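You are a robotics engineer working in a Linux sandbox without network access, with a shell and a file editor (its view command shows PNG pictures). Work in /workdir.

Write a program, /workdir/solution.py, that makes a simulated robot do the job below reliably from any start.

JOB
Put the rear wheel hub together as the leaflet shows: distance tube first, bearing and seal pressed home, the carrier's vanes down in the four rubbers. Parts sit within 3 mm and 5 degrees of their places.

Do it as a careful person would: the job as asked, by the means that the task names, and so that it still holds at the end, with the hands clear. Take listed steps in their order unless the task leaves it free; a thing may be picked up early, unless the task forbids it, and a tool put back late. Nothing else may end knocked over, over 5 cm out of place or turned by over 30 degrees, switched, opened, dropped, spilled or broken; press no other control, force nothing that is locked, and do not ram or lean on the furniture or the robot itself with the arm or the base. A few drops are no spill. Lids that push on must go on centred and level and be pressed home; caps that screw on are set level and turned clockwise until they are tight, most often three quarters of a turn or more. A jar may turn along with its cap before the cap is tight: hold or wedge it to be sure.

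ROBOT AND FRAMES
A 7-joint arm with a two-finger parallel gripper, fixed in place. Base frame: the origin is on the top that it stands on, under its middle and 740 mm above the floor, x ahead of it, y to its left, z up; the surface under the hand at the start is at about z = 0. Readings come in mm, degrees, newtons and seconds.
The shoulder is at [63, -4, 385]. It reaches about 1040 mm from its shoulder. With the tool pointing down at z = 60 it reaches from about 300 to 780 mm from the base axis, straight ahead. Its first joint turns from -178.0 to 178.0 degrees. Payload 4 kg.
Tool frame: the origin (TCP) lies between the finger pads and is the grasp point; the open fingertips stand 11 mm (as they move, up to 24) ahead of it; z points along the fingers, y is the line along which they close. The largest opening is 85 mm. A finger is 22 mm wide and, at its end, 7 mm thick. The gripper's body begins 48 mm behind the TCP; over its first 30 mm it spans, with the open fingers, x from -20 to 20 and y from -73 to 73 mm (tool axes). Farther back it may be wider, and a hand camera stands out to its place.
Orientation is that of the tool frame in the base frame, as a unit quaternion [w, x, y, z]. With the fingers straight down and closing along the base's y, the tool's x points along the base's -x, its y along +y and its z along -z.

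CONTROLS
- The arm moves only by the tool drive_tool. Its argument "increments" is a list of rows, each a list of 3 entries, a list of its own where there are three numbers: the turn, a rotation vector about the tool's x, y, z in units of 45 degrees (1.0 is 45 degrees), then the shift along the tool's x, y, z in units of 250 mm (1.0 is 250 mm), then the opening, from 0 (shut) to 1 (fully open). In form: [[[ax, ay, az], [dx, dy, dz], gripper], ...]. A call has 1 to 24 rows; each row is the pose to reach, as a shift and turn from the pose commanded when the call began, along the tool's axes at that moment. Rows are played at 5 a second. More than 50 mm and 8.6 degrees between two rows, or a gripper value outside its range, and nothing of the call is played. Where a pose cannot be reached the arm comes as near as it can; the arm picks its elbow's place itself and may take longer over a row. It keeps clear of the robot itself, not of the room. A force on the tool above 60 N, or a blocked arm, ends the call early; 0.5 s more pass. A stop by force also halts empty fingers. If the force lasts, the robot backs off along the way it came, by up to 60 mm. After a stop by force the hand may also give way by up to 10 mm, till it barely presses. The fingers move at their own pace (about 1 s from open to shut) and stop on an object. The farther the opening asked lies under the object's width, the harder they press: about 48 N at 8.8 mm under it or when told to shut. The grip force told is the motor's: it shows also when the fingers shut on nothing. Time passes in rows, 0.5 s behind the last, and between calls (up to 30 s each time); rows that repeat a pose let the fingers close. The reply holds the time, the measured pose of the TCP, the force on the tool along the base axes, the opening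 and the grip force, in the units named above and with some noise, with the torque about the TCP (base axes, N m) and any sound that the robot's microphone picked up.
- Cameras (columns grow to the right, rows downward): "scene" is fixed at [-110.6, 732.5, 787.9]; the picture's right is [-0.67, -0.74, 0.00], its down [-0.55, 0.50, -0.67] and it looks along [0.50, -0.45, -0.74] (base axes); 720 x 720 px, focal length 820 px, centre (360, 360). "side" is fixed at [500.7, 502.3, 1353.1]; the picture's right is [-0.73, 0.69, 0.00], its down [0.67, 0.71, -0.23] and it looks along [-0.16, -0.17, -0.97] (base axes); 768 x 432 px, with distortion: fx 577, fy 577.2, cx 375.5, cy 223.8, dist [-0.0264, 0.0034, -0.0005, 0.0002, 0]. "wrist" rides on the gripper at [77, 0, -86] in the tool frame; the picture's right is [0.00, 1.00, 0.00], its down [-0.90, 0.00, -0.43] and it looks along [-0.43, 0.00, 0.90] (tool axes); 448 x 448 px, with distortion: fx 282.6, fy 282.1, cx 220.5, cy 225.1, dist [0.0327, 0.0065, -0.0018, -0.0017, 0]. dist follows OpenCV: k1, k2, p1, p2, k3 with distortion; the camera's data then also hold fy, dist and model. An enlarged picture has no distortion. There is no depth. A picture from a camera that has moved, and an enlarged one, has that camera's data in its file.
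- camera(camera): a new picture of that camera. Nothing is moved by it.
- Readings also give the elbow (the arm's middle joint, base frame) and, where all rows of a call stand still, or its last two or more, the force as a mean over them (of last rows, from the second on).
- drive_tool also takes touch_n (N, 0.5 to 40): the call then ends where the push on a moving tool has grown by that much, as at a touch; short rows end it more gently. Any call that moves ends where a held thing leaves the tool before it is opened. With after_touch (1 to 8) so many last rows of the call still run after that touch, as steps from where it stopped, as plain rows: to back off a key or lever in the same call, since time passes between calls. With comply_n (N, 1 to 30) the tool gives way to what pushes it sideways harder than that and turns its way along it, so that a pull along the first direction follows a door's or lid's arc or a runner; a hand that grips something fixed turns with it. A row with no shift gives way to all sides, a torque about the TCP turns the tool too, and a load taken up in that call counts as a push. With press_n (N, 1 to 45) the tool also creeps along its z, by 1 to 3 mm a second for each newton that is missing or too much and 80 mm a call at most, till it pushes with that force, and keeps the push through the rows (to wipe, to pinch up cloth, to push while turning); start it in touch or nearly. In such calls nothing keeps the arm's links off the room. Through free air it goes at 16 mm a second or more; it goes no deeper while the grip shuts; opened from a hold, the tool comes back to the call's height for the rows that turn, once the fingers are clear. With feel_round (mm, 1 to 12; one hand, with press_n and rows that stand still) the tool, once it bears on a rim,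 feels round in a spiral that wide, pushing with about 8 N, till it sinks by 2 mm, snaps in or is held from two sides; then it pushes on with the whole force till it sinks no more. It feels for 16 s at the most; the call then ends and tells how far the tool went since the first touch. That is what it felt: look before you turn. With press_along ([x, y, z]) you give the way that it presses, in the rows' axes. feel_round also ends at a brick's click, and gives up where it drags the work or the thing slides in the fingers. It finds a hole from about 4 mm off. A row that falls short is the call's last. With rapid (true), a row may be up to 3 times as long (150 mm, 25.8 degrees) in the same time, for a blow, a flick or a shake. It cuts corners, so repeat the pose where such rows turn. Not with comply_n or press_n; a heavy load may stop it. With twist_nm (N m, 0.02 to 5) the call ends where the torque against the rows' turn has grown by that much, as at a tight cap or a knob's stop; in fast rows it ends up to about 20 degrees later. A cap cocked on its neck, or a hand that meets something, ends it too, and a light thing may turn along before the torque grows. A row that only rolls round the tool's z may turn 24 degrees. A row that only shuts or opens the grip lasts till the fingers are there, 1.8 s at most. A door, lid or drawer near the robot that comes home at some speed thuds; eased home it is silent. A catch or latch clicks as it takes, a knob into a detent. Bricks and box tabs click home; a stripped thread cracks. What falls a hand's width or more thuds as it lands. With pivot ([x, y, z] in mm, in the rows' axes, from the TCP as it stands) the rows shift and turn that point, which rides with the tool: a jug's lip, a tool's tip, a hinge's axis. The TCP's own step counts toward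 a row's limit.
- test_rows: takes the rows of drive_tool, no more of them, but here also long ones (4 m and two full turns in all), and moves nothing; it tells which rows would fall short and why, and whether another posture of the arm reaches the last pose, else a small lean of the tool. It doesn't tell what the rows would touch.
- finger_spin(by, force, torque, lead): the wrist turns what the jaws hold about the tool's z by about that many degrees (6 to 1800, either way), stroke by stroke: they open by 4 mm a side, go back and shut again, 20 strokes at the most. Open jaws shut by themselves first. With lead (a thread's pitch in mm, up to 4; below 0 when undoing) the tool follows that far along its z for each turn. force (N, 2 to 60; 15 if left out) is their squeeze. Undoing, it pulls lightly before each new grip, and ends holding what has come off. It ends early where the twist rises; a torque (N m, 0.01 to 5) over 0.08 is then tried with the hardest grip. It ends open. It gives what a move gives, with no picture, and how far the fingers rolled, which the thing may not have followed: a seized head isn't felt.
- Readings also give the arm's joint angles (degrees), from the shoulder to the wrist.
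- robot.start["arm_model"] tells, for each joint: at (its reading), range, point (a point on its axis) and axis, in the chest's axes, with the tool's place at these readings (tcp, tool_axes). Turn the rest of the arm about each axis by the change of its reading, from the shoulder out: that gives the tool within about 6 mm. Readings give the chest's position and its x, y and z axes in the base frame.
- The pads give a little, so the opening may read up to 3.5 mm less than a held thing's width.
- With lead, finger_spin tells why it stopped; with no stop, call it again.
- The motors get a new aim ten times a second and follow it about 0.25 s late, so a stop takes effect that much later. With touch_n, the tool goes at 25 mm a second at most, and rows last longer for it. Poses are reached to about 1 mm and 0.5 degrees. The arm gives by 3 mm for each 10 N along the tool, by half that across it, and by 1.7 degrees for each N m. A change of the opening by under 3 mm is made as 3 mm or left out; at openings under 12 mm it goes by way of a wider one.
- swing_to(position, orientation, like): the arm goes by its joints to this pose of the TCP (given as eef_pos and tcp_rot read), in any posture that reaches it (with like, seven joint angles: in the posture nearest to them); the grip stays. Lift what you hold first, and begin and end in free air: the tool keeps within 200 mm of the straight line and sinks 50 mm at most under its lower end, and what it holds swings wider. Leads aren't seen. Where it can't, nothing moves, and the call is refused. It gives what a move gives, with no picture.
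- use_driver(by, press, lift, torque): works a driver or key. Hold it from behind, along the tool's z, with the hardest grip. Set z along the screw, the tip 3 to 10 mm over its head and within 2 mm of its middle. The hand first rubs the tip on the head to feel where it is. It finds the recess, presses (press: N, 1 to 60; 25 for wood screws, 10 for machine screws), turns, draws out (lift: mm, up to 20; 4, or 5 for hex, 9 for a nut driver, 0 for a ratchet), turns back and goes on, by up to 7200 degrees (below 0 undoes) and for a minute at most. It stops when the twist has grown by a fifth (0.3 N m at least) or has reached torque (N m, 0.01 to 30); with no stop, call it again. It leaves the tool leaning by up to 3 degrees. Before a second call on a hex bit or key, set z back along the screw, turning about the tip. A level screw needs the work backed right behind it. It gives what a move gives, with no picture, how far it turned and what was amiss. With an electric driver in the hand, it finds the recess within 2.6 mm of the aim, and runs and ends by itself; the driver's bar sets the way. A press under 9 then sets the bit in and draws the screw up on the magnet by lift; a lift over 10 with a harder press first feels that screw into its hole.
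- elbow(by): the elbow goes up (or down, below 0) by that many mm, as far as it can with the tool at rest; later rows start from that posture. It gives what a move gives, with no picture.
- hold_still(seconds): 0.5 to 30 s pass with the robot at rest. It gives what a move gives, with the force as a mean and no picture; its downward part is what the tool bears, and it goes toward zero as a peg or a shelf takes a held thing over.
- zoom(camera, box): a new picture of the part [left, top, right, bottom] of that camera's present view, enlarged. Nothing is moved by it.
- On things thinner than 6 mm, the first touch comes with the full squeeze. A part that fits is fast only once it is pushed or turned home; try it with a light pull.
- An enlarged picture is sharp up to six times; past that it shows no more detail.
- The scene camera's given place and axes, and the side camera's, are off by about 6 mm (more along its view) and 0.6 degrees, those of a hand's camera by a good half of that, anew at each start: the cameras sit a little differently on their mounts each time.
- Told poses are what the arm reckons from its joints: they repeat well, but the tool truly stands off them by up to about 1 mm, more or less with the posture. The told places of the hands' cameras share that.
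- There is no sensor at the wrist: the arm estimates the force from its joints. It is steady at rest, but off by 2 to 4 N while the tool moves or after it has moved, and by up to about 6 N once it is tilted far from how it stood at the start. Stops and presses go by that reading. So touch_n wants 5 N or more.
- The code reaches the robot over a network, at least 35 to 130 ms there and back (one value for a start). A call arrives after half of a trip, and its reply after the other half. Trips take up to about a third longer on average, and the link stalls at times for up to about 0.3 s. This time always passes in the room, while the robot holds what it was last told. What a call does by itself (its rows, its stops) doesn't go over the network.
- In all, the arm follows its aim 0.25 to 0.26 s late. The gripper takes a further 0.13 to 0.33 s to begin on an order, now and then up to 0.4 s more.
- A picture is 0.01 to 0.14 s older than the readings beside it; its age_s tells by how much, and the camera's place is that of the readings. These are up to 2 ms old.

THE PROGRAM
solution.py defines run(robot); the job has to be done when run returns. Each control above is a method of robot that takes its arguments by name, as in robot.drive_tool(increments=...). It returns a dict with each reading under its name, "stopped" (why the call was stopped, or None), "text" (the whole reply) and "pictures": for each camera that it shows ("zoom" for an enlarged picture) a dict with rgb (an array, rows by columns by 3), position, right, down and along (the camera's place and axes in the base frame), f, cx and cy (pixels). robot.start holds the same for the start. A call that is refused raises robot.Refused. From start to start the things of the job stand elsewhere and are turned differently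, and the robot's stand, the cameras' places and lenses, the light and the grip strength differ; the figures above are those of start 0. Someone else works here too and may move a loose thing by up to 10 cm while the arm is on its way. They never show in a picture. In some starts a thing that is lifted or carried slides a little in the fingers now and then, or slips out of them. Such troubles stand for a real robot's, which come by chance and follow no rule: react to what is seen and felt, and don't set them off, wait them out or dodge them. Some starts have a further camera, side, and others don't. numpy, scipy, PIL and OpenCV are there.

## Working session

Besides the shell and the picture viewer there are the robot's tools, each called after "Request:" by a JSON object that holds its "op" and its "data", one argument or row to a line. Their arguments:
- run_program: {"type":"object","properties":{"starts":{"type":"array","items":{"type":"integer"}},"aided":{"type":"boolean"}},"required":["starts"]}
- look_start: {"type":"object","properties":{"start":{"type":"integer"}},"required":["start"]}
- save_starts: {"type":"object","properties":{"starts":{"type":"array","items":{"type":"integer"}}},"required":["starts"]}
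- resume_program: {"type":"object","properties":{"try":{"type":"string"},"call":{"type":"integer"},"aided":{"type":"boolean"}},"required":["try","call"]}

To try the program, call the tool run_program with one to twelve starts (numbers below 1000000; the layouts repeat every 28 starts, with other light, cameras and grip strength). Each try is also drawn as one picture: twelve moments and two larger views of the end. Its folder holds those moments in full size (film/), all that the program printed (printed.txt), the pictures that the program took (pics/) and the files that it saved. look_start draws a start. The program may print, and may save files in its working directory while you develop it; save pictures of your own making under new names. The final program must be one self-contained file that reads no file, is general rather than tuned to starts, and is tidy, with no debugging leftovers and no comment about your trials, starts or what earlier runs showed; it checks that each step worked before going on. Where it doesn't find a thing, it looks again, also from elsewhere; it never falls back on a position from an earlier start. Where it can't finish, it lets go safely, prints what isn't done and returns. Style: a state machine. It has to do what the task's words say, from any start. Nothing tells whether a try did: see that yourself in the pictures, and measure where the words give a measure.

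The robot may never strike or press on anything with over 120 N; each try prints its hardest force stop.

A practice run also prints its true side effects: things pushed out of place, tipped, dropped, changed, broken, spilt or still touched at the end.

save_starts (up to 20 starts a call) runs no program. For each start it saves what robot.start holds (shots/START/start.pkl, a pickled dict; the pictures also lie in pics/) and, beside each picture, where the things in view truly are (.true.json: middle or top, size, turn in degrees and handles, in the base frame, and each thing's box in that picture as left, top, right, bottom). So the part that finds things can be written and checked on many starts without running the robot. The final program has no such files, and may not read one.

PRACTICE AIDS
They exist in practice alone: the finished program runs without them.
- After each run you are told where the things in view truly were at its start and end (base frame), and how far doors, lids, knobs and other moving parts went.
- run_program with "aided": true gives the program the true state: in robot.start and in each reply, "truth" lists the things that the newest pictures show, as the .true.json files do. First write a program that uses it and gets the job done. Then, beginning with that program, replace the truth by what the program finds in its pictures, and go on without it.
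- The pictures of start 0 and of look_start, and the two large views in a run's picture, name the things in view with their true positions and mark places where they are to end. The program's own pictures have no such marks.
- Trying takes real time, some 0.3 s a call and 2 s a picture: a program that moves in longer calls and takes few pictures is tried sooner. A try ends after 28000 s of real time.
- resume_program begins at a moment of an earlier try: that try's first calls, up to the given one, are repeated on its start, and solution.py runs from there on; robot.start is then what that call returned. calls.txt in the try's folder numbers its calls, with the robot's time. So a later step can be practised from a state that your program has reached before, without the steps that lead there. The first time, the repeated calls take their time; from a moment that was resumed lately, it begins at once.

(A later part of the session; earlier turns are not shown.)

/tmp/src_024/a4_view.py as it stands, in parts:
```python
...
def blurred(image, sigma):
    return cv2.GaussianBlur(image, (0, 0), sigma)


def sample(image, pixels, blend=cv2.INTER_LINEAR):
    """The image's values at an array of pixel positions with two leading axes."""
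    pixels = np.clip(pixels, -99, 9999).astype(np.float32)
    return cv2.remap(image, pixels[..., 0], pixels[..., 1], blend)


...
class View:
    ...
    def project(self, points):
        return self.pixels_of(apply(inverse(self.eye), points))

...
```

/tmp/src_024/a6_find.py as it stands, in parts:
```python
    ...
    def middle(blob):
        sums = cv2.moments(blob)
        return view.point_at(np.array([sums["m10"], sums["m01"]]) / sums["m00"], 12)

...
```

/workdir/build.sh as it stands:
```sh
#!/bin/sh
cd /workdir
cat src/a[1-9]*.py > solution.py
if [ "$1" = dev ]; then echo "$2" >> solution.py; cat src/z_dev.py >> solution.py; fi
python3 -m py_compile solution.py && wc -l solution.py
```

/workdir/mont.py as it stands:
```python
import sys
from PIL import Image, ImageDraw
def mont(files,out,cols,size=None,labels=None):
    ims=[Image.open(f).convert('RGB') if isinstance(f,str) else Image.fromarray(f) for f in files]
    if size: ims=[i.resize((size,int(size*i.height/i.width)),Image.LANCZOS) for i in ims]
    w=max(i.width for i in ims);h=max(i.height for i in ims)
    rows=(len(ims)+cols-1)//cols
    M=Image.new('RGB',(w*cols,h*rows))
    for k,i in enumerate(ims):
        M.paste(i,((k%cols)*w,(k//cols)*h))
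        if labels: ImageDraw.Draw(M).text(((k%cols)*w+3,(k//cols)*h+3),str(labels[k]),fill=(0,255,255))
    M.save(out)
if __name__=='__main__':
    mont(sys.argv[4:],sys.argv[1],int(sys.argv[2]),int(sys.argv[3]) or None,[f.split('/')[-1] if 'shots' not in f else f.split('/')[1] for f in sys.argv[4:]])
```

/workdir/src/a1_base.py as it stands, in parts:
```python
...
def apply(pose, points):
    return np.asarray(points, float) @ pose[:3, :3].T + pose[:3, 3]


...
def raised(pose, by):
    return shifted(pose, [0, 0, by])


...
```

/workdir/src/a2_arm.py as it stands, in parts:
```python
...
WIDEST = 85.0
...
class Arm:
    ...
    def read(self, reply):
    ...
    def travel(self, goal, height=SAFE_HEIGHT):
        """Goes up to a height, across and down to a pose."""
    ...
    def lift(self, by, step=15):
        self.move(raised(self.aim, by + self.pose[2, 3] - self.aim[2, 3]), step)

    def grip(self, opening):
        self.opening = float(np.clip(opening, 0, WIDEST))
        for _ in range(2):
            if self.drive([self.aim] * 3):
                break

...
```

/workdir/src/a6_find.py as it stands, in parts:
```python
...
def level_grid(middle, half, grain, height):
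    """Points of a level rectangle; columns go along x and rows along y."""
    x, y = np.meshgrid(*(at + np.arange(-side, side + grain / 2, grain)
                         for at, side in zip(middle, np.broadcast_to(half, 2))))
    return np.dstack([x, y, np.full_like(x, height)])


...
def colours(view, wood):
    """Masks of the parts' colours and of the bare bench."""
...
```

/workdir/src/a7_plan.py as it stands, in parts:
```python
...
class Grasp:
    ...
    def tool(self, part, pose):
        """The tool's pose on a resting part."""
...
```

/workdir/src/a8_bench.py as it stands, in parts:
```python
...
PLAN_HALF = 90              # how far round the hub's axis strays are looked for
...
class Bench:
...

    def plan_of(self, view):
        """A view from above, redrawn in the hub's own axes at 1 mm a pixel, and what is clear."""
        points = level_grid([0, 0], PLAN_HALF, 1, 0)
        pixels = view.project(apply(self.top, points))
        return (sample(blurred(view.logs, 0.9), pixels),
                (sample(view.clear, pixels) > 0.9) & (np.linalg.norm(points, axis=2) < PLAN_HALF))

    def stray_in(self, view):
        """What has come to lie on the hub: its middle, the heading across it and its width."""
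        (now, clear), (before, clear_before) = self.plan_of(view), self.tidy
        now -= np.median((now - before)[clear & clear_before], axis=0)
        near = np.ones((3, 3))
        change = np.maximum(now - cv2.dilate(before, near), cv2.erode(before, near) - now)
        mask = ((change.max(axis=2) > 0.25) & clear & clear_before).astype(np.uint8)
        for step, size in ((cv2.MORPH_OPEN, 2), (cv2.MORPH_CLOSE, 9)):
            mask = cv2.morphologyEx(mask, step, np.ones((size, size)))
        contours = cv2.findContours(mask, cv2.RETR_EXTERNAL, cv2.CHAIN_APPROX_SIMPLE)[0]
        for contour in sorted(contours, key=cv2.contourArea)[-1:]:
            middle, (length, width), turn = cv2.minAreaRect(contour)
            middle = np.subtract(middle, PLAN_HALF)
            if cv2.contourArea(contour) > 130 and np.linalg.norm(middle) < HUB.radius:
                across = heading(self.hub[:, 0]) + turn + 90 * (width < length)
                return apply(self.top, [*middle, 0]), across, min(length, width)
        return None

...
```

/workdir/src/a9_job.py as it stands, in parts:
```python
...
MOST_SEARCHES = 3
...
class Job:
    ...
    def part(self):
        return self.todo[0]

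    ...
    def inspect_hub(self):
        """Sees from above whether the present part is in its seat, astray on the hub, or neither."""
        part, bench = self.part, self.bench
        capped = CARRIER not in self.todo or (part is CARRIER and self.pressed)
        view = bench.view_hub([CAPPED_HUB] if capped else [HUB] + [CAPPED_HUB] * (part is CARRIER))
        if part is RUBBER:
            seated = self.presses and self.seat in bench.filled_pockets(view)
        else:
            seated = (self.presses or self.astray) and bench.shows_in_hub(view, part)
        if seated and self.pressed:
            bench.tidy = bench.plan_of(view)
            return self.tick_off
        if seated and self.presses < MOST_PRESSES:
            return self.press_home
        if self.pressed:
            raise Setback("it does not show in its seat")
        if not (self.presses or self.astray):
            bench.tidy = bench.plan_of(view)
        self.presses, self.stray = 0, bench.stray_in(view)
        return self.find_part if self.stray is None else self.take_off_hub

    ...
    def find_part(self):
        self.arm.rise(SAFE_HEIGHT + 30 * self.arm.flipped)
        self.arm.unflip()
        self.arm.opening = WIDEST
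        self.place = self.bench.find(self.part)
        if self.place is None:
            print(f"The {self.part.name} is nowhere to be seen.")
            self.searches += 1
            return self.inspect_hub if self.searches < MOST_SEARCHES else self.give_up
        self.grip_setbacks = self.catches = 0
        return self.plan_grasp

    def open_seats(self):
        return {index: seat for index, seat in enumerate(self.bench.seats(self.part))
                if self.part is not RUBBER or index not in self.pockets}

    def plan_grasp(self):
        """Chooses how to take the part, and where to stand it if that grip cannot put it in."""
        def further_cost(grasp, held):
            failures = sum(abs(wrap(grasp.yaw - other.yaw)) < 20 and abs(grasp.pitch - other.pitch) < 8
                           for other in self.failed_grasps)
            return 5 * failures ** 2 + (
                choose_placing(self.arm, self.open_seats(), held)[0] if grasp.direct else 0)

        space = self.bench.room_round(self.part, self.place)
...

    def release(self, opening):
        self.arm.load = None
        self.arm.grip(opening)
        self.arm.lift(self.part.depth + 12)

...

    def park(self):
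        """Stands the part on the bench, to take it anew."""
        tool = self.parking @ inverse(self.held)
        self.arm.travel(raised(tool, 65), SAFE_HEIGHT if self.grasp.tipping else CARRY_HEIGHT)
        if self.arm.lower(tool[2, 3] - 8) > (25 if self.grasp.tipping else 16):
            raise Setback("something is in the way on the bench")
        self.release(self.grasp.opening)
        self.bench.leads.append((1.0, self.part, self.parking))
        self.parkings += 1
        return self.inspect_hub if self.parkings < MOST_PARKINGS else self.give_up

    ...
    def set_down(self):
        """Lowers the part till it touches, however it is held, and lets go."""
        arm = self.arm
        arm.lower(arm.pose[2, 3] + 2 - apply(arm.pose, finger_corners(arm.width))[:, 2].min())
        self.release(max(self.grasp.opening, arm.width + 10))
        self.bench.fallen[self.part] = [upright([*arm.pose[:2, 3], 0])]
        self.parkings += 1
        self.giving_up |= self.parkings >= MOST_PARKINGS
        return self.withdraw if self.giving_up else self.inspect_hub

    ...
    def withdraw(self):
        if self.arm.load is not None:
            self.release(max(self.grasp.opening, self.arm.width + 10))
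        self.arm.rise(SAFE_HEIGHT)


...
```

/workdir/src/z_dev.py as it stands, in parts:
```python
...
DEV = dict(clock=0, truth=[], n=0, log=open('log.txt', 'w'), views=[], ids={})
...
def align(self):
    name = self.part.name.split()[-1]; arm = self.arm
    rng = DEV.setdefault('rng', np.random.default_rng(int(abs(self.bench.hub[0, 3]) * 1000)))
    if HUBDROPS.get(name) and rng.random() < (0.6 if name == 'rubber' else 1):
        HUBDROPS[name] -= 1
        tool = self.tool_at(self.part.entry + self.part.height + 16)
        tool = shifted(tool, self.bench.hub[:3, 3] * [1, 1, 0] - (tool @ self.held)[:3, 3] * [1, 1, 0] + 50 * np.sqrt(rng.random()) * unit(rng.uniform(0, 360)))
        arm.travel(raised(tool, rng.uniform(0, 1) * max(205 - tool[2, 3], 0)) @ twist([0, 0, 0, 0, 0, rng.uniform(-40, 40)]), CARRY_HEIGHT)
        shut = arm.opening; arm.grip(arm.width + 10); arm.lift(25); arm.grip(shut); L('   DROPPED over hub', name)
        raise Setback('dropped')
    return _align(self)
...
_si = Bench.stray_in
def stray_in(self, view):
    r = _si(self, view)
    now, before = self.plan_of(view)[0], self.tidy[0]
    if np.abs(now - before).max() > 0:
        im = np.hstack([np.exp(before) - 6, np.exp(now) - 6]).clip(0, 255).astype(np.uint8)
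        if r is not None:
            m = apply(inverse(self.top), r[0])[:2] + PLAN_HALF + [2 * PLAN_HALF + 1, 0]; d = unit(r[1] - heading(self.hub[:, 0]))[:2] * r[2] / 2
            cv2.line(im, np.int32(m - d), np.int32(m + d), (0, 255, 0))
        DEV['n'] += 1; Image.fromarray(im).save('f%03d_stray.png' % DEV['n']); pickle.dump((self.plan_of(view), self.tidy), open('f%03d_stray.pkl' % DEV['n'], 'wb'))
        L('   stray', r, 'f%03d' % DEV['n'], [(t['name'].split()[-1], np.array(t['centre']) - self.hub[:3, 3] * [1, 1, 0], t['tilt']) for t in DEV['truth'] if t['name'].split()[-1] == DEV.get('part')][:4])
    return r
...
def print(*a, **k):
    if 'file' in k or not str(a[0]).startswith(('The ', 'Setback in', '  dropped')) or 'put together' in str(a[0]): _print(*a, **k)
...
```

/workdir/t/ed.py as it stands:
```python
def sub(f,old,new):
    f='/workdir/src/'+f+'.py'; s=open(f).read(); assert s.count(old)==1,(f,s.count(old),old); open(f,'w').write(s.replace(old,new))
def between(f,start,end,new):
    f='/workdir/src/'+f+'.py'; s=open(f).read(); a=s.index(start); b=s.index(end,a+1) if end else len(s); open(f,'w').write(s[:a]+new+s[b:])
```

Request:
{"op": "run_program", "data": {
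  "starts": [140,141,142,143,144,152],
  "aided": true
}}

```text
start 140: the program ran to its end; ended at 856 s after 605 calls; force stops 0; side effects: none; picture: runs/041_start140/film.png
truly, at the start (base frame, mm): rear wheel hub middle [299.0, 231.0, 39.0], turned -96.0 degrees; long distance tube middle [144.0, 176.0, 28.0], turned 48.0 degrees; sprocket carrier middle [112.0, 306.0, 27.0], turned 6.0 degrees; gold axle collar middle [577.0, 142.0, 13.0], turned -50.0 degrees; black damper rubber middle [367.0, 379.0, 14.0], turned -15.0 degrees; black damper rubber middle [294.0, 82.0, 14.0], turned 77.0 degrees; black damper rubber middle [492.0, 261.0, 14.0], turned -90.0 degrees; black damper rubber middle [549.0, 347.0, 14.0], turned 28.0 degrees; wheel bearing middle [432.0, 354.0, 6.0], turned 5.0 degrees; brown dust seal middle [259.0, 386.0, 5.0], turned -133.0 degrees; leaflet middle [360.0, -87.0, 133.0], turned -180.0 degrees
truly, at the end (base frame, mm): rear wheel hub middle [298.0, 228.0, 39.0], turned -94.0 degrees; long distance tube middle [298.0, 228.0, 42.0], turned 96.0 degrees; sprocket carrier middle [298.0, 228.0, 93.0], turned -3.0 degrees; gold axle collar middle [577.0, 142.0, 13.0], turned -50.0 degrees; black damper rubber middle [296.0, 188.0, 72.0], turned -93.0 degrees; black damper rubber middle [257.0, 231.0, 72.0], turned 176.0 degrees; black damper rubber middle [338.0, 226.0, 72.0], turned -3.0 degrees; black damper rubber middle [300.0, 269.0, 72.0], turned 86.0 degrees; wheel bearing middle [298.0, 228.0, 76.0], turned 32.0 degrees; brown dust seal middle [303.0, 275.0, 102.0], turned -19.0 degrees; white guide shoe middle [830.0, 246.0, 9.0], turned -90.0 degrees; white guide shoe middle [880.0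, 246.0, 9.0], turned -90.0 degrees; black flange nut middle [840.0, 155.0, 7.0], turned 180.0 degrees
Not done: dust seal, collar.
clock 848 calls 605 pics 253 real 927

start 141: the program ran to its end; ended at 863 s after 680 calls; force stops 0; side effects: hub seal is still touched; picture: runs/041_start141/film.png
truly, at the start (base frame, mm): rear wheel hub middle [422.0, -293.0, 39.0], turned -27.0 degrees; long distance tube middle [435.0, -433.0, 28.0], turned 104.0 degrees; sprocket carrier middle [785.0, -185.0, 27.0], turned -19.0 degrees; gold axle collar middle [608.0, -374.0, 13.0], turned -145.0 degrees; black damper rubber middle [410.0, -149.0, 14.0], turned 108.0 degrees; black damper rubber middle [134.0, -192.0, 14.0], turned -30.0 degrees; black damper rubber middle [254.0, -200.0, 14.0], turned -63.0 degrees; black damper rubber middle [209.0, -322.0, 14.0], turned 136.0 degrees; wheel bearing middle [572.0, -243.0, 6.0], turned 91.0 degrees; brown dust seal middle [705.0, -329.0, 5.0], turned -29.0 degrees
truly, at the end (base frame, mm): rear wheel hub middle [422.0, -293.0, 39.0], turned -27.0 degrees; long distance tube middle [421.0, -292.0, 42.0], turned 101.0 degrees; sprocket carrier middle [423.0, -294.0, 93.0], turned -27.0 degrees; gold axle collar middle [608.0, -374.0, 13.0], turned -145.0 degrees; black damper rubber middle [458.0, -312.0, 72.0], turned -28.0 degrees; black damper rubber middle [441.0, -258.0, 72.0], turned 63.0 degrees; black damper rubber middle [404.0, -329.0, 72.0], turned -117.0 degrees; black damper rubber middle [386.0, -275.0, 72.0], turned 153.0 degrees; wheel bearing middle [422.0, -293.0, 76.0], turned 78.0 degrees; brown dust seal middle [489.0, -586.0, 292.0], turned -95.0 degrees
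Not done: dust seal, collar.
clock 854 calls 680 pics 324 real 1063

start 142: the program ran to its end; ended at 839 s after 558 calls; force stops 0; side effects: none; picture: runs/041_start142/film.png
truly, at the start (base frame, mm): rear wheel hub middle [443.0, 166.0, 39.0], turned 165.0 degrees; long distance tube middle [728.0, 206.0, 28.0], turned 126.0 degrees; sprocket carrier middle [627.0, 332.0, 27.0], turned -170.0 degrees; gold axle collar middle [529.0, -44.0, 13.0], turned 54.0 degrees; black damper rubber middle [383.0, -52.0, 14.0], turned -2.0 degrees; black damper rubber middle [296.0, -172.0, 14.0], turned -144.0 degrees; black damper rubber middle [467.0, -86.0, 14.0], turned -42.0 degrees; black damper rubber middle [291.0, 61.0, 14.0], turned 135.0 degrees; wheel bearing middle [618.0, 84.0, 6.0], turned 108.0 degrees; brown dust seal middle [802.0, 257.0, 5.0], turned 47.0 degrees
truly, at the end (base frame, mm): rear wheel hub middle [446.0, 169.0, 39.0], turned 179.0 degrees; long distance tube middle [447.0, 168.0, 42.0], turned 155.0 degrees; sprocket carrier middle [447.0, 169.0, 93.0], turned -180.0 degrees; gold axle collar middle [529.0, -44.0, 13.0], turned 54.0 degrees; black damper rubber middle [446.0, 209.0, 72.0], turned 89.0 degrees; black damper rubber middle [487.0, 169.0, 72.0], turned 0.0 degrees; black damper rubber middle [446.0, 128.0, 72.0], turned -89.0 degrees; black damper rubber middle [406.0, 169.0, 72.0], turned 180.0 degrees; wheel bearing middle [446.0, 169.0, 76.0], turned 139.0 degrees; brown dust seal middle [404.0, 163.0, 102.0], turned -50.0 degrees; leaflet middle [242.0, 348.0, 133.0], turned 53.0 degrees
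Not done: dust seal, collar.
clock 839 calls 558 pics 116 real 726

start 143: the program ran to its end; ended at 943 s after 732 calls; force stops 0; side effects: hub seal on the floor; picture: runs/041_start143/film.png
truly, at the start (base frame, mm): rear wheel hub middle [482.0, 200.0, 39.0], turned -172.0 degrees; long distance tube middle [335.0, 317.0, 28.0], turned 41.0 degrees; sprocket carrier middle [191.0, 208.0, 27.0], turned -9.0 degrees; gold axle collar middle [45.0, 328.0, 13.0], turned 167.0 degrees; black damper rubber middle [645.0, 155.0, 14.0], turned 104.0 degrees; black damper rubber middle [394.0, 370.0, 14.0], turned 162.0 degrees; black damper rubber middle [335.0, 172.0, 14.0], turned 24.0 degrees; black damper rubber middle [484.0, 376.0, 14.0], turned 16.0 degrees; wheel bearing middle [298.0, 395.0, 6.0], turned -95.0 degrees; brown dust seal middle [44.0, 239.0, 5.0], turned -171.0 degrees; leaflet middle [392.0, -73.0, 133.0], turned -175.0 degrees; white guide shoe middle [830.0, 246.0, 9.0], turned -90.0 degrees; black flange nut middle [840.0, 155.0, 7.0], turned 180.0 degrees; white guide shoe middle [880.0, 246.0, 9.0], turned -90.0 degrees
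truly, at the end (base frame, mm): rear wheel hub middle [483.0, 200.0, 39.0], turned -172.0 degrees; long distance tube middle [483.0, 200.0, 42.0], turned 16.0 degrees; sprocket carrier middle [482.0, 200.0, 93.0], turned 8.0 degrees; gold axle collar middle [45.0, 328.0, 13.0], turned 167.0 degrees; black damper rubber middle [443.0, 195.0, 72.0], turned -173.0 degrees; black damper rubber middle [477.0, 240.0, 72.0], turned 98.0 degrees; black damper rubber middle [489.0, 160.0, 72.0], turned -81.0 degrees; black damper rubber middle [523.0, 206.0, 72.0], turned 9.0 degrees; wheel bearing middle [483.0, 200.0, 76.0], turned -134.0 degrees; brown dust seal middle [-102.0, 634.0, -722.0], turned 39.0 degrees; white guide shoe middle [830.0, 246.0, 9.0], turned -90.0 degrees; black flange nut middle [840.0, 155.0, 7.0], turned 180.0 degrees; white guide shoe middle [880.0, 246.0, 9.0], turned -90.0 degrees; white guide shoe middle [930.0, 246.0, 9.0], turned -90.0 degrees; ramp plate middle [960.0, 140.0, 8.0], turned 180.0 degrees; pulley sleeve middle [1000.0, 255.0, 21.0], turned 180.0 degrees
Not done: dust seal, collar.
clock 935 calls 732 pics 347 real 1035

start 144: the program ran to its end; ended at 1711 s after 1254 calls; force stops 0; side effects: hub collar on the floor; picture: runs/041_start144/film.png
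truly, at the start (base frame, mm): rear wheel hub middle [426.0, -270.0, 39.0], turned -172.0 degrees; long distance tube middle [724.0, -388.0, 28.0], turned -180.0 degrees; sprocket carrier middle [664.0, -177.0, 27.0], turned -37.0 degrees; gold axle collar middle [80.0, -192.0, 13.0], turned -5.0 degrees; black damper rubber middle [252.0, -243.0, 14.0], turned -72.0 degrees; black damper rubber middle [369.0, -418.0, 14.0], turned -86.0 degrees; black damper rubber middle [99.0, -258.0, 14.0], turned 71.0 degrees; black damper rubber middle [347.0, -117.0, 14.0], turned 164.0 degrees; wheel bearing middle [508.0, -415.0, 6.0], turned 60.0 degrees; brown dust seal middle [575.0, -389.0, 5.0], turned -11.0 degrees
truly, at the end (base frame, mm): 
Not done: collar.
clock 1702 calls 1254 pics 572 real 1955

start 152: the program ran to its end; ended at 982 s after 784 calls; force stops 0; side effects: hub seal on the floor; picture: runs/041_start152/film.png
truly, at the start (base frame, mm): rear wheel hub middle [251.0, 407.0, 39.0], turned 19.0 degrees; long distance tube middle [412.0, 611.0, 28.0], turned -58.0 degrees; sprocket carrier middle [199.0, 700.0, 27.0], turned -105.0 degrees; gold axle collar middle [247.0, 137.0, 13.0], turned 37.0 degrees; black damper rubber middle [114.0, 387.0, 14.0], turned 6.0 degrees; black damper rubber middle [280.0, 228.0, 14.0], turned 67.0 degrees; black damper rubber middle [383.0, 194.0, 14.0], turned -13.0 degrees; black damper rubber middle [391.0, 349.0, 14.0], turned -7.0 degrees; wheel bearing middle [345.0, 582.0, 6.0], turned -178.0 degrees; brown dust seal middle [351.0, 648.0, 5.0], turned 179.0 degrees; leaflet middle [-89.0, 462.0, 133.0], turned 100.0 degrees
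truly, at the end (base frame, mm): rear wheel hub middle [304.0, 441.0, 39.0], turned 20.0 degrees; long distance tube middle [305.0, 441.0, 42.0], turned -64.0 degrees; sprocket carrier middle [304.0, 441.0, 93.0], turned -160.0 degrees; gold axle collar middle [247.0, 137.0, 13.0], turned 37.0 degrees; black damper rubber middle [267.0, 427.0, 72.0], turned -159.0 degrees; black damper rubber middle [291.0, 479.0, 72.0], turned 110.0 degrees; black damper rubber middle [342.0, 455.0, 72.0], turned 20.0 degrees; black damper rubber middle [318.0, 403.0, 72.0], turned -70.0 degrees; wheel bearing middle [304.0, 441.0, 76.0], turned -174.0 degrees; brown dust seal middle [624.0, 835.0, -735.0], turned 130.0 degrees
Not done: dust seal, collar.
clock 974 calls 784 pics 378 real 1096
```

```bash
cd /workdir && for s in 140 142; do grep -B1 -A6 "TAKE_OFF_HUB dust" runs/041_start$s/log.txt | grep -vE "note|FIND_PART" | cut -c1-185 | head -16; done; sed -n '/TAKE dust seal/,$p' runs/041_start141/log.txt | grep -vE "note|settle|turn " | cut -c1-150 | head -30; python3 mont.py /tmp/m.png 2 500 $(ls runs/041_start140/f*stray.png | tail -2) $(ls runs/041_start142/f*stray.png | tail -2)
```

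```text
 539.3    stray (array([253.9, 234.8, 120. ]), np.float64(5.943796128157608), 59.737728118896484) f066 [('seal', array([ -1.7, -48.2, 278. ]), 15)]
 539.3 TAKE_OFF_HUB dust seal call 370
 545.5    travel [252.  235.  188.3] y-4.5 l0.2 q [ 44  22  -8 130   6  28 -61]
 549.8    lower left -0.3 push 0.3 at [251.6 235.  122.8] off [ -18.7 -144.5] 
 553.2    grip (21,) w 22.4 f 3 
 555.2 !! SETBACK it is not in the fingers
 555.2 RECOVER dust seal call 376
 556.4    grip (21.0,) w 21.6 f 0 
--
 564.7    stray (array([256.7, 232. , 120. ]), np.float64(135.41625592124842), 69.72610473632812) f069 [('seal', array([-46. ,  26.9, 102. ]), 0)]
 564.7 TAKE_OFF_HUB dust seal call 381
 570.9    travel [250.4 232.8 187.9] y-4.2 l0.3 q [ 44  22  -9 131   8  28 -63]
 575.1    lower left -0.5 push 0.2 at [250.4 232.2 122.6] off [ -19.9 -147.3] 
 578.6    grip (21,) w 21.9 f 3 
 580.4 !! SETBACK it is not in the fingers
 580.4 RECOVER dust seal call 387
 588.1    stray (array([436. , 204.4, 120. ]), np.float64(120.20126616718979), 28.284271240234375) f071 [('seal', array([ -7.3,  38.7, 111. ]), 41)]
 588.1 TAKE_OFF_HUB dust seal call 419
 592.2    travel [433.4 213.4 187.7] y99.2 l0.1 q [ 28  33  -2 107   2  40  68]
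 596.4    lower left 0.5 push 2.2 at [434.2 213.2 123.6] off [-237.7    8.8] 
 598.6    grip (21,) w 22.7 f 6 
 600.6 PUT_BACK dust seal call 424
 606.4    travel [670.7 203.2 107.2] y14.6 l0.3 q [ 26  63  19  59 -19  60   7]
 606.4 SET_DOWN dust seal call 427
--
 620.0    stray (array([451.5, 128.9, 120. ]), np.float64(108.64113509419174), 56.03507995605469) f074 [('seal', array([223.4,  34. ,   5. ]), 0)]
 620.0 TAKE_OFF_HUB dust seal call 433
 627.8    travel [453.1 120.9 187.8] y-68.2 l0.2 q [ 27  31  15 111 -12  39 -73]
 632.0    lower left -0.6 push 3.8 at [453.6 121.4 122.5] off [-218.3  -83. ] 
 634.0    grip (21,) w 21.6 f 1 
 636.0    grip (29.6,) w 29.7 f 0 
 643.9    travel [ 396.5 -263.2  299.2] y-132.1 l40.0 q [   2   36   24   94   24   70 -123]
 556.9 TAKE dust seal call 401
 558.7    grip (0.0,) w 10.1 f 40 
 559.9 CARRY dust seal call 403
 562.5    fit_held dust seal [ 700.4 -325.9  187.3] y0.0 l0.1 moved [-0.4  0.1  0. ] s0.75 err [ 0.4  0.1 -0.2] yaw -29.0 tilt 1 f068
 566.5    travel [ 448.3 -320.3  189.8] y-30.4 l0.3 q [-36  40   6  92  -4  48  13]
 568.1    grip (20.1,) w 19.9 f 0 
 569.3 RECOVER dust seal call 409
 570.5    grip (20.1,) w 19.9 f 0 
 571.9    grip (25.9,) w 25.9 f 0 
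 573.7 INSPECT_HUB dust seal call 412
 575.1    travel [ 385.  -262.6  299.6] y-39.0 l15.0 q [-32  13   8 116  -3  36   3]
 575.1    fit_standing hub with its carrier [ 423.2 -294.4  120. ] y-27.2 l0.0 moved [-0.1  0.3  0. ] s0.77 err [  0.2  -0.4 -33. ] yaw -27.0 tilt 0 f
 575.1    fit_standing dust seal [ 423.3 -293.9  124.3] y-27.2 l0.0 moved [0.  0.4 0. ] s0.68 err [  47.3  -11.9 -159.2] yaw -84.0 tilt 15 f070
 575.1    shows_in_hub dust seal False tint 0.00
 575.1    stray None f071 [('seal', array([-47.2,  12.4, 279. ]), 15)]
 575.1 FIND_PART dust seal call 414
 577.0    travel [ 487.3 -351.3  299.1] y-39.5 l9.9 q [-34  31   8  85  -6  54   5]
 587.9    travel [ 445.3 -311.8  299.8] y-38.8 l10.0 q [-33  24   9  97  -4  49   4]
 597.2    travel [ 697.5 -339.8  299.2] y-28.0 l15.1 q [-26  52   6  47  -5  66   2]
 609.3    travel [620.8 -88.4 298.8] y-9.3 l9.9 q [-10  33  -1  82   0  55  -1]
 621.1    travel [355.  -46.3 299.4] y-8.8 l5.3 q [-10  11  -1 117   0  58   0]
 632.7    travel [ 166.8 -277.9  300.2] y-69.2 l4.9 q [-46  10  27 118  -5  58   6]
 646.0    travel [ 264.1 -529.8  301.2] y-69.0 l10.0 q [-64  33   8  82  -5  55   4]
 656.7    travel [ 412.  -387.8  300.2] y-47.7 l40.1 q [-49  18  -1 124  -8  -2   8]
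 659.5    travel [ 526.1 -552.   299.8] y-49.7 l15.2 q [-48  52   6  47  -5  67   2]
 659.5 INSPECT_HUB dust seal call 501
 671.9    travel [ 385.  -262.5  299.1] y-39.1 l15.2 q [-36  13   3 116  -1  36   1]
 671.9    fit_standing hub with its carrier [ 423.5 -294.4  120. ] y-27.2 l0.0 moved [ 0.2 -0.   0. ] s0.80 err [  0.5  -0.4 -33. ] yaw -27.0 tilt 0 f
 671.9    fit_standing dust seal [ 424.1 -295.   124.3] y-27.2 l0.0 moved [ 0.7 -0.6  0. ] s0.71 err [  69.1    8.  -172.2] yaw -84.0 tilt 15 f073
 671.9    shows_in_hub dust seal False tint 0.00
```

View /tmp/m.png

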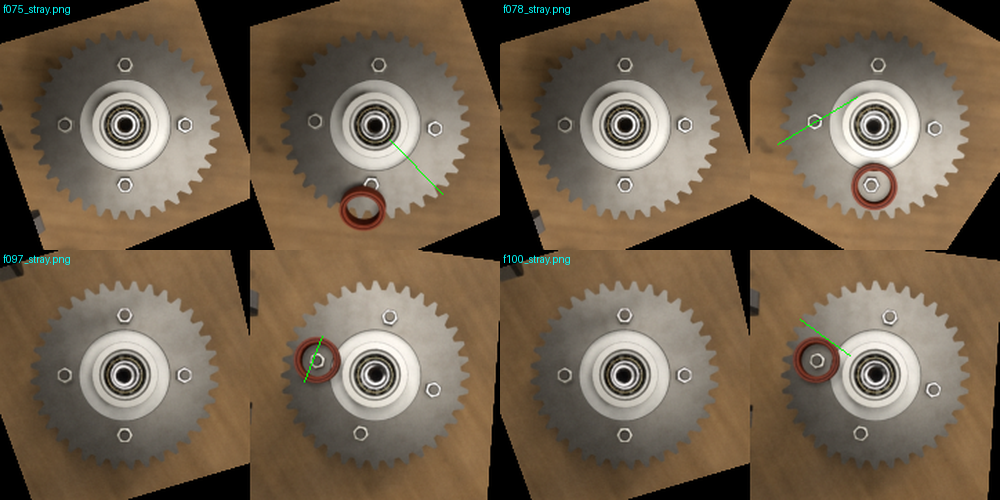

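```bash
cd /workdir && grep -E "stray|grip \(21|SETBACK" runs/041_start142/log.txt | tail -22 | cut -c1-150; python3 - <<'E'
exec(open('/workdir/t/ed.py').read())
between('a8_bench','''    def plan_of(self, view):''','''        for step, size in ((cv2.MORPH_OPEN''','''    def plan_of(self, view, image):
        """An image of a view from above, redrawn in the hub's own axes at 1 mm a pixel."""
        return sample(image, view.project(apply(self.top, level_grid([0, 0], PLAN_HALF, 1, 0))))

    def note_tidy(self, view):
        self.tidy = self.plan_of(view, blurred(view.logs, 0.9)), self.plan_of(view, view.clear)

    def stray_in(self, view, part):
        """Where a part has come to lie on the hub: its middle, the heading across it, its width."""
        now, (before, clear) = self.plan_of(view, blurred(view.logs, 0.9)), self.tidy
        mask = clear * self.plan_of(view, view.clear) > 0.9
        now -= np.median((now - before)[mask], axis=0)
        near = np.ones((3, 3))
        change = np.maximum(now - cv2.dilate(before, near), cv2.erode(before, near) - now)
        mask &= change.max(axis=2) > 0.25
        if part.colour in ("red", "gold"):
            mask &= self.plan_of(view, colours(view, self.wood["wrist"])[part.colour]) > 0.5
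        mask = cv2.circle(np.zeros(mask.shape, np.uint8), (PLAN_HALF,) * 2, PLAN_HALF, 1, -1) & mask
''')
sub('a9_job','''            bench.tidy = bench.plan_of(view)
            return''','''            bench.note_tidy(view)
            return''')
sub('a9_job','''            bench.tidy = bench.plan_of(view)
''','''            bench.note_tidy(view)
''')
sub('a9_job','bench.stray_in(view)','bench.stray_in(view, part)')
between('a9_job','''    def release(self, opening):''','''    def park(self):''','''    def release(self, margin):
        """Opens by a margin and lifts off. A finger that stands in the seal goes to its middle."""
        self.arm.load = None
        self.arm.grip(self.arm.width + (6.4 if self.arm.width < 14 else margin))
        self.arm.lift(self.part.depth + 12)

    def let_go(self):
        self.release(8)
        return self.press_home

''')
sub('a9_job','self.release(self.grasp.opening)','self.release(self.grasp.opening - self.arm.width)')
sub('a9_job','self.release(max(self.grasp.opening, arm.width + 10))','self.release(20)')
sub('a9_job','self.release(max(self.grasp.opening, self.arm.width + 10))','self.release(20)')
between('a9_job','''        if self.place is None:''','''    def open_seats''','''        self.grip_setbacks = self.catches = 0
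        return self.feel_fingers if self.place is None else self.plan_grasp

    def feel_fingers(self):
        """A part that is nowhere to be seen may be caught on a finger."""
        self.arm.grip(0)
        if self.arm.width > 4 and self.taken_at is not None:
            self.arm.load = self.arm.width
            return self.put_back
        print(f"The {self.part.name} is nowhere to be seen.")
        self.searches += 1
        self.arm.opening = WIDEST
        return self.inspect_hub if self.searches < MOST_SEARCHES else self.give_up

''')
between('z_dev','def stray_in(self, view):','''    if np.abs(now''','''def stray_in(self, view, part):
    r = _si(self, view, part)
    now, before = self.plan_of(view, blurred(view.logs, 0.9)), self.tidy[0]
''')
sub('z_dev',"; pickle.dump((self.plan_of(view), self.tidy), open('f%03d_stray.pkl' % DEV['n'], 'wb'))",'')
sub('z_dev',"arm.grip(arm.width + 10); arm.lift(25)","arm.grip(arm.width + (6.4 if name == 'seal' else 10)); arm.lift(25)")
sub('z_dev',"arm.travel(raised(tool, rng.uniform(0, 1) * max(205 - tool[2, 3], 0))","arm.travel(raised(tool, rng.uniform(0, 0.3) * max(205 - tool[2, 3], 0))")
E
sed -n '/def take_off_hub/,/def find_part/p' src/a9_job.py
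```

```text
 733.6    grip (21,) w 34.8 f 43 
 734.7 !! SETBACK it is not in the fingers
 735.9    grip (21.0,) w 20.8 f 0 
 742.9    stray (array([400.4, 170.5, 120. ]), np.float64(151.16502654316633), 33.71245193481445) f088 [('seal', array([-45.7,   5. , 102. ]), 0)]
 753.8    grip (21,) w 34.8 f 42 
 755.8 !! SETBACK it is not in the fingers
 757.0    grip (21.0,) w 21.9 f 4 
 763.8    stray (array([402. , 168.5, 120. ]), np.float64(165.20126616718977), 38.0) f091 [('seal', array([-45.9,  -0.3, 102. ]), 0)]
 774.5    grip (21,) w 34.8 f 42 
 775.8 !! SETBACK it is not in the fingers
 777.0    grip (21.0,) w 20.8 f 0 
 783.6    stray (array([403. , 172.9, 120. ]), np.float64(75.20126616718979), 33.0) f094 [('seal', array([-45.8,   0.6, 102. ]), 0)]
 794.5    grip (21,) w 34.8 f 43 
 795.6 !! SETBACK it is not in the fingers
 796.8    grip (21.0,) w 20.8 f 0 
 802.0    stray (array([400.4, 170. , 120. ]), np.float64(97.00267302754135), 35.65350341796875) f097 [('seal', array([-45.9,   0.4, 102. ]), 0)]
 811.7    grip (21,) w 34.8 f 42 
 813.7 !! SETBACK it is not in the fingers
 814.9    grip (21.0,) w 21.9 f 5 
 820.5    stray (array([404.9, 153. , 120. ]), np.float64(20.47368895771713), 44.36521911621094) f100 [('seal', array([-45.9,   0.3, 102. ]), 0)]
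 832.0    grip (21,) w 22.7 f 4 
 834.0 !! SETBACK it is not in the fingers
    def take_off_hub(self):
        """Takes a part that lies astray on the hub, by what stands above all that belongs there."""
        arm, part = self.arm, self.part
        middle, across, width = self.stray
        outwards = heading(middle - self.bench.top[:3, 3])
        radius = apart(pose_of(middle), self.bench.top)
        floor = max(part.entry, RUBBER.home * (part is RUBBER)) + 1
        if self.bench.shape is CAPPED_HUB and radius > 28:
            # On the sprocket the fingers have to pass by the boss.
            middle = middle + unit(outwards) * max(48 - radius, 0)
            floor, across = SPROCKET_HEIGHT + 2, outwards + 90
        tool = min((pose_of([*middle[:2], floor + fingertip(0)], pointing_down(across + turn))
                    for turn in (-90, 90)), key=arm.strain)
        arm.opening = min(max(width, part.width) + 24, WIDEST)
        arm.travel(raised(tool, 65))
        if arm.lower(tool[2, 3]) > 2:
            arm.lift(4)
        arm.grip(SEAL_SQUASHED if part is SEAL and width > 28 else 0)
        if arm.width < 4 or arm.squeeze < 1.5:
            print(f"The {part.name} could not be taken off the hub.")
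            arm.grip(arm.width + 8)
            return self.find_part
        arm.load = arm.width
        arm.lift(30, step=6)
        return self.put_back

    def find_part(self):
```

```bash
cd /workdir && python3 - <<'E'
exec(open('/workdir/t/ed.py').read())
between('a9_job','''        if arm.width < 4 or arm.squeeze < 1.5:''','''    def find_part(self):''','''        arm.lift(30, step=6)
        if arm.width < 4 or arm.squeeze < 1.5:
            print(f"The {part.name} could not be taken off the hub.")
            return self.find_part
        arm.load = arm.width
        return self.put_back

''')
E
./build.sh dev "HUBDROPS = dict(seal=1, collar=1)"
```

```text
2043 solution.py
```

Request:
{"op": "run_program", "data": {
  "starts": [145,146,147,148,149,150],
  "aided": true
}}

```text
start 145: the program ran to its end; ended at 1097 s after 898 calls; force stops 0; side effects: none; picture: runs/042_start145/film.png
truly, at the start (base frame, mm): rear wheel hub middle [416.0, -252.0, 39.0], turned 10.0 degrees; long distance tube middle [507.0, -418.0, 28.0], turned -135.0 degrees; sprocket carrier middle [628.0, -259.0, 27.0], turned 70.0 degrees; gold axle collar middle [335.0, -386.0, 13.0], turned -41.0 degrees; black damper rubber middle [240.0, -214.0, 14.0], turned 67.0 degrees; black damper rubber middle [179.0, -391.0, 14.0], turned 86.0 degrees; black damper rubber middle [505.0, -106.0, 14.0], turned 98.0 degrees; black damper rubber middle [372.0, -92.0, 14.0], turned 165.0 degrees; wheel bearing middle [577.0, -398.0, 6.0], turned 40.0 degrees; brown dust seal middle [795.0, -399.0, 5.0], turned -123.0 degrees; leaflet middle [422.0, 85.0, 133.0], turned -4.0 degrees
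truly, at the end (base frame, mm): rear wheel hub middle [416.0, -252.0, 39.0], turned 10.0 degrees; long distance tube middle [416.0, -252.0, 42.0], turned -126.0 degrees; sprocket carrier middle [417.0, -252.0, 93.0], turned 99.0 degrees; gold axle collar middle [417.0, -252.0, 123.0], turned 165.0 degrees; black damper rubber middle [456.0, -245.0, 72.0], turned 10.0 degrees; black damper rubber middle [377.0, -259.0, 72.0], turned -170.0 degrees; black damper rubber middle [410.0, -212.0, 72.0], turned 100.0 degrees; black damper rubber middle [423.0, -292.0, 72.0], turned -79.0 degrees; wheel bearing middle [416.0, -252.0, 76.0], turned 48.0 degrees; brown dust seal middle [417.0, -252.0, 120.0], turned 173.0 degrees
Not done: collar.
clock 1097 calls 898 pics 387 real 1288

start 146: the program ran to its end; ended at 1580 s after 1180 calls; force stops 0; side effects: none; picture: runs/042_start146/film.png
truly, at the start (base frame, mm): rear wheel hub middle [452.0, 167.0, 39.0], turned 35.0 degrees; long distance tube middle [643.0, 165.0, 28.0], turned -109.0 degrees; sprocket carrier middle [612.0, 392.0, 27.0], turned -42.0 degrees; gold axle collar middle [295.0, -172.0, 13.0], turned 97.0 degrees; black damper rubber middle [310.0, 48.0, 14.0], turned -157.0 degrees; black damper rubber middle [427.0, -104.0, 14.0], turned -172.0 degrees; black damper rubber middle [468.0, -38.0, 14.0], turned 43.0 degrees; black damper rubber middle [343.0, -124.0, 14.0], turned 43.0 degrees; wheel bearing middle [630.0, 236.0, 6.0], turned -16.0 degrees; brown dust seal middle [601.0, 128.0, 5.0], turned 135.0 degrees; leaflet middle [235.0, 303.0, 133.0], turned 57.0 degrees
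truly, at the end (base frame, mm): rear wheel hub middle [452.0, 167.0, 39.0], turned 35.0 degrees; long distance tube middle [453.0, 167.0, 42.0], turned -98.0 degrees; sprocket carrier middle [453.0, 167.0, 93.0], turned -56.0 degrees; gold axle collar middle [453.0, 168.0, 123.0], turned -76.0 degrees; black damper rubber middle [420.0, 144.0, 72.0], turned -145.0 degrees; black damper rubber middle [475.0, 134.0, 72.0], turned -55.0 degrees; black damper rubber middle [486.0, 190.0, 72.0], turned 34.0 degrees; black damper rubber middle [430.0, 200.0, 72.0], turned 124.0 degrees; wheel bearing middle [452.0, 167.0, 76.0], turned -27.0 degrees; brown dust seal middle [453.0, 167.0, 120.0], turned -163.0 degrees
Not done: collar.
clock 1580 calls 1180 pics 515 real 1726

start 147: the program ran to its end; ended at 956 s after 757 calls; force stops 0; side effects: none; picture: runs/042_start147/film.png
truly, at the start (base frame, mm): rear wheel hub middle [460.0, 113.0, 39.0], turned 144.0 degrees; long distance tube middle [586.0, 192.0, 28.0], turned 124.0 degrees; sprocket carrier middle [705.0, 407.0, 27.0], turned 78.0 degrees; gold axle collar middle [499.0, -36.0, 13.0], turned -25.0 degrees; black damper rubber middle [376.0, 211.0, 14.0], turned -56.0 degrees; black damper rubber middle [381.0, -132.0, 14.0], turned 129.0 degrees; black damper rubber middle [585.0, 70.0, 14.0], turned 139.0 degrees; black damper rubber middle [311.0, 7.0, 14.0], turned -49.0 degrees; wheel bearing middle [596.0, 312.0, 6.0], turned 32.0 degrees; brown dust seal middle [504.0, 322.0, 5.0], turned -60.0 degrees; leaflet middle [265.0, 370.0, 133.0], turned 48.0 degrees
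truly, at the end (base frame, mm): rear wheel hub middle [460.0, 113.0, 39.0], turned 144.0 degrees; long distance tube middle [459.0, 113.0, 42.0], turned 116.0 degrees; sprocket carrier middle [460.0, 114.0, 93.0], turned 53.0 degrees; gold axle collar middle [505.0, 125.0, 110.0], turned 27.0 degrees; black damper rubber middle [484.0, 146.0, 72.0], turned 53.0 degrees; black damper rubber middle [436.0, 81.0, 72.0], turned -126.0 degrees; black damper rubber middle [427.0, 137.0, 72.0], turned 144.0 degrees; black damper rubber middle [493.0, 90.0, 72.0], turned -36.0 degrees; wheel bearing middle [460.0, 113.0, 76.0], turned 41.0 degrees; brown dust seal middle [460.0, 114.0, 120.0], turned -104.0 degrees
Not done: collar.
clock 956 calls 757 pics 351 real 1149

start 148: the program ran to its end; ended at 686 s after 517 calls; force stops 0; side effects: none; picture: runs/042_start148/film.png
truly, at the start (base frame, mm): rear wheel hub middle [509.0, 175.0, 39.0], turned 45.0 degrees; long distance tube middle [486.0, 21.0, 28.0], turned -31.0 degrees; sprocket carrier middle [626.0, 379.0, 27.0], turned -69.0 degrees; gold axle collar middle [585.0, -4.0, 13.0], turned 84.0 degrees; black damper rubber middle [363.0, 135.0, 14.0], turned -124.0 degrees; black damper rubber middle [325.0, -112.0, 14.0], turned -7.0 degrees; black damper rubber middle [401.0, -3.0, 14.0], turned -142.0 degrees; black damper rubber middle [313.0, 60.0, 14.0], turned -33.0 degrees; wheel bearing middle [608.0, 56.0, 6.0], turned 32.0 degrees; brown dust seal middle [677.0, 146.0, 5.0], turned 172.0 degrees; leaflet middle [306.0, 390.0, 133.0], turned 21.0 degrees
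truly, at the end (base frame, mm): rear wheel hub middle [505.0, 188.0, 39.0], turned 54.0 degrees; long distance tube middle [505.0, 189.0, 42.0], turned -13.0 degrees; sprocket carrier middle [650.0, 126.0, 27.0], turned -88.0 degrees; gold axle collar middle [585.0, -4.0, 13.0], turned 84.0 degrees; black damper rubber middle [473.0, 212.0, 72.0], turned 144.0 degrees; black damper rubber middle [529.0, 221.0, 72.0], turned 53.0 degrees; black damper rubber middle [538.0, 165.0, 72.0], turned -36.0 degrees; black damper rubber middle [481.0, 156.0, 72.0], turned -126.0 degrees; wheel bearing middle [505.0, 188.0, 76.0], turned 61.0 degrees; brown dust seal middle [28.0, -406.0, 5.0], turned 106.0 degrees
Not done: dust seal, collar.
clock 686 calls 517 pics 138 real 718

start 149: the program ran to its end; ended at 894 s after 682 calls; force stops 0; side effects: none; picture: runs/042_start149/film.png
truly, at the start (base frame, mm): rear wheel hub middle [448.0, -272.0, 39.0], turned 4.0 degrees; long distance tube middle [538.0, -399.0, 28.0], turned 141.0 degrees; sprocket carrier middle [660.0, -207.0, 27.0], turned 132.0 degrees; gold axle collar middle [165.0, -230.0, 13.0], turned 68.0 degrees; black damper rubber middle [269.0, -149.0, 14.0], turned 63.0 degrees; black damper rubber middle [265.0, -285.0, 14.0], turned 171.0 degrees; black damper rubber middle [174.0, -299.0, 14.0], turned -57.0 degrees; black damper rubber middle [468.0, -135.0, 14.0], turned 63.0 degrees; wheel bearing middle [759.0, -372.0, 6.0], turned -20.0 degrees; brown dust seal middle [657.0, -375.0, 5.0], turned -116.0 degrees
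truly, at the end (base frame, mm): rear wheel hub middle [448.0, -272.0, 39.0], turned 4.0 degrees; long distance tube middle [449.0, -273.0, 42.0], turned 168.0 degrees; sprocket carrier middle [449.0, -273.0, 93.0], turned 93.0 degrees; gold axle collar middle [165.0, -230.0, 13.0], turned 68.0 degrees; black damper rubber middle [489.0, -270.0, 72.0], turned 4.0 degrees; black damper rubber middle [451.0, -313.0, 72.0], turned -85.0 degrees; black damper rubber middle [408.0, -275.0, 72.0], turned -175.0 degrees; black damper rubber middle [446.0, -232.0, 72.0], turned 93.0 degrees; wheel bearing middle [448.0, -272.0, 76.0], turned -27.0 degrees; brown dust seal middle [473.0, -258.0, 113.0], turned 146.0 degrees
Not done: dust seal, collar.
clock 894 calls 682 pics 321 real 1127

start 150: the program ran to its end; ended at 1349 s after 1000 calls; force stops 0; side effects: none; picture: runs/042_start150/film.png
truly, at the start (base frame, mm): rear wheel hub middle [427.0, -270.0, 39.0], turned 175.0 degrees; long distance tube middle [328.0, -425.0, 28.0], turned -80.0 degrees; sprocket carrier middle [667.0, -177.0, 27.0], turned -67.0 degrees; gold axle collar middle [609.0, -381.0, 13.0], turned 89.0 degrees; black damper rubber middle [266.0, -350.0, 14.0], turned -165.0 degrees; black damper rubber middle [265.0, -269.0, 14.0], turned -95.0 degrees; black damper rubber middle [205.0, -193.0, 14.0], turned -66.0 degrees; black damper rubber middle [194.0, -37.0, 14.0], turned 83.0 degrees; wheel bearing middle [671.0, -355.0, 6.0], turned -54.0 degrees; brown dust seal middle [429.0, -398.0, 5.0], turned 17.0 degrees; leaflet middle [469.0, 68.0, 133.0], turned 5.0 degrees
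truly, at the end (base frame, mm): rear wheel hub middle [426.0, -270.0, 39.0], turned 175.0 degrees; long distance tube middle [427.0, -270.0, 42.0], turned -56.0 degrees; sprocket carrier middle [427.0, -270.0, 93.0], turned -95.0 degrees; gold axle collar middle [427.0, -270.0, 123.0], turned 104.0 degrees; black damper rubber middle [386.0, -267.0, 72.0], turned 175.0 degrees; black damper rubber middle [430.0, -230.0, 72.0], turned 84.0 degrees; black damper rubber middle [467.0, -274.0, 72.0], turned -5.0 degrees; black damper rubber middle [424.0, -310.0, 72.0], turned -95.0 degrees; wheel bearing middle [426.0, -270.0, 76.0], turned -58.0 degrees; brown dust seal middle [427.0, -270.0, 120.0], turned 88.0 degrees
Not done: collar.
clock 1349 calls 1000 pics 417 real 1502
```

```bash
cd /workdir && grep -h "shows_in_hub \(coll\|dust\)" runs/042*/log.txt | cut -c8- | sort | uniq -c; for s in 147 148 149; do echo == $s; sed -n '/TAKE dust seal/,$p' runs/042_start$s/log.txt | grep -E "stray|grip \((21|0,)|SETBACK|DROPPED" | cut -c1-150 | head -9; done; python3 mont.py /tmp/m.png 3 440 $(ls runs/042_start145/f*stray.png | tail -1) $(ls runs/042_start147/f*stray.png | tail -1) $(ls runs/042_start148/f*stray.png | head -1)  $(ls runs/042_start149/f*stray.png | tail -1) $(ls runs/042_start150/f*stray.png | tail -1) $(ls runs/042_start146/f*stray.png | tail -1)
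```

```text
     18    shows_in_hub collar False tint 0.00
      1    shows_in_hub collar False tint 0.10
      1    shows_in_hub collar False tint 0.16
     11    shows_in_hub dust seal False tint 0.00
      1    shows_in_hub dust seal False tint 0.11
      4    shows_in_hub dust seal True tint 1.00
== 147
 560.3    stray (array([432.5,  84.9, 120. ]), np.float64(53.89108944794305), 32.0) f071 [('seal', array([-31.3, -29.9, 105. ]), 12)]
 570.1    grip (21,) w 35.6 f 43 
 591.0    stray None f074 [('seal', array([ 54.4, 200.7,   5. ]), 0)]
 691.1    stray None f091 [('collar', array([ 45.2,  11.5, 110. ]), 0)]
 773.8    grip (0,) w 0.0 f 34 
 776.6    stray None f094 [('collar', array([ 45.4,  11.4, 110. ]), 0)]
 856.1    grip (0,) w 0.0 f 35 
 858.9    stray None f097 [('collar', array([ 45. ,  11.3, 110. ]), 0)]
 956.3    grip (0,) w 0.0 f 35 
== 148
 567.5    grip (21.6,) w 21.6 f 0 
 571.8    stray (array([520.5, 206.6, 120. ]), np.float64(71.57689927337898), 22.360679626464844) f071 [('seal', array([ 11.4,  31.3, 113. ]), 56)]
 585.8    grip (0,) w 7.6 f 46 
 612.5 !! SETBACK the hub cannot be made out
 623.0 !! SETBACK the hub cannot be made out
 633.5 !! SETBACK the hub cannot be made out
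 644.0 !! SETBACK the hub cannot be made out
 654.3 !! SETBACK the hub cannot be made out
 664.6 !! SETBACK the hub cannot be made out
== 149
 539.4    stray (array([ 473.1, -257.9,  120. ]), np.float64(30.116746244996524), 14.310836791992188) f071 [('seal', array([ 24.8,  14.8, 113. ]), 72)
 551.8    grip (0,) w 0.0 f 36 
 667.2    grip (0,) w 0.0 f 36 
 670.0    stray (array([ 473. , -257.1,  120. ]), np.float64(30.116746244996524), 14.310833930969238) f074 [('seal', array([ 24.8,  14.3, 113. ]), 72)
 684.1    grip (0,) w 0.0 f 36 
 780.8    grip (0,) w 0.0 f 32 
 783.5    stray (array([ 472.9, -257.5,  120. ]), np.float64(30.116746244996524), 14.310833930969238) f077 [('seal', array([ 24.9,  14.6, 113. ]), 72)
 795.1    grip (0,) w 0.0 f 35 
 894.1    grip (0,) w 0.0 f 36 
```

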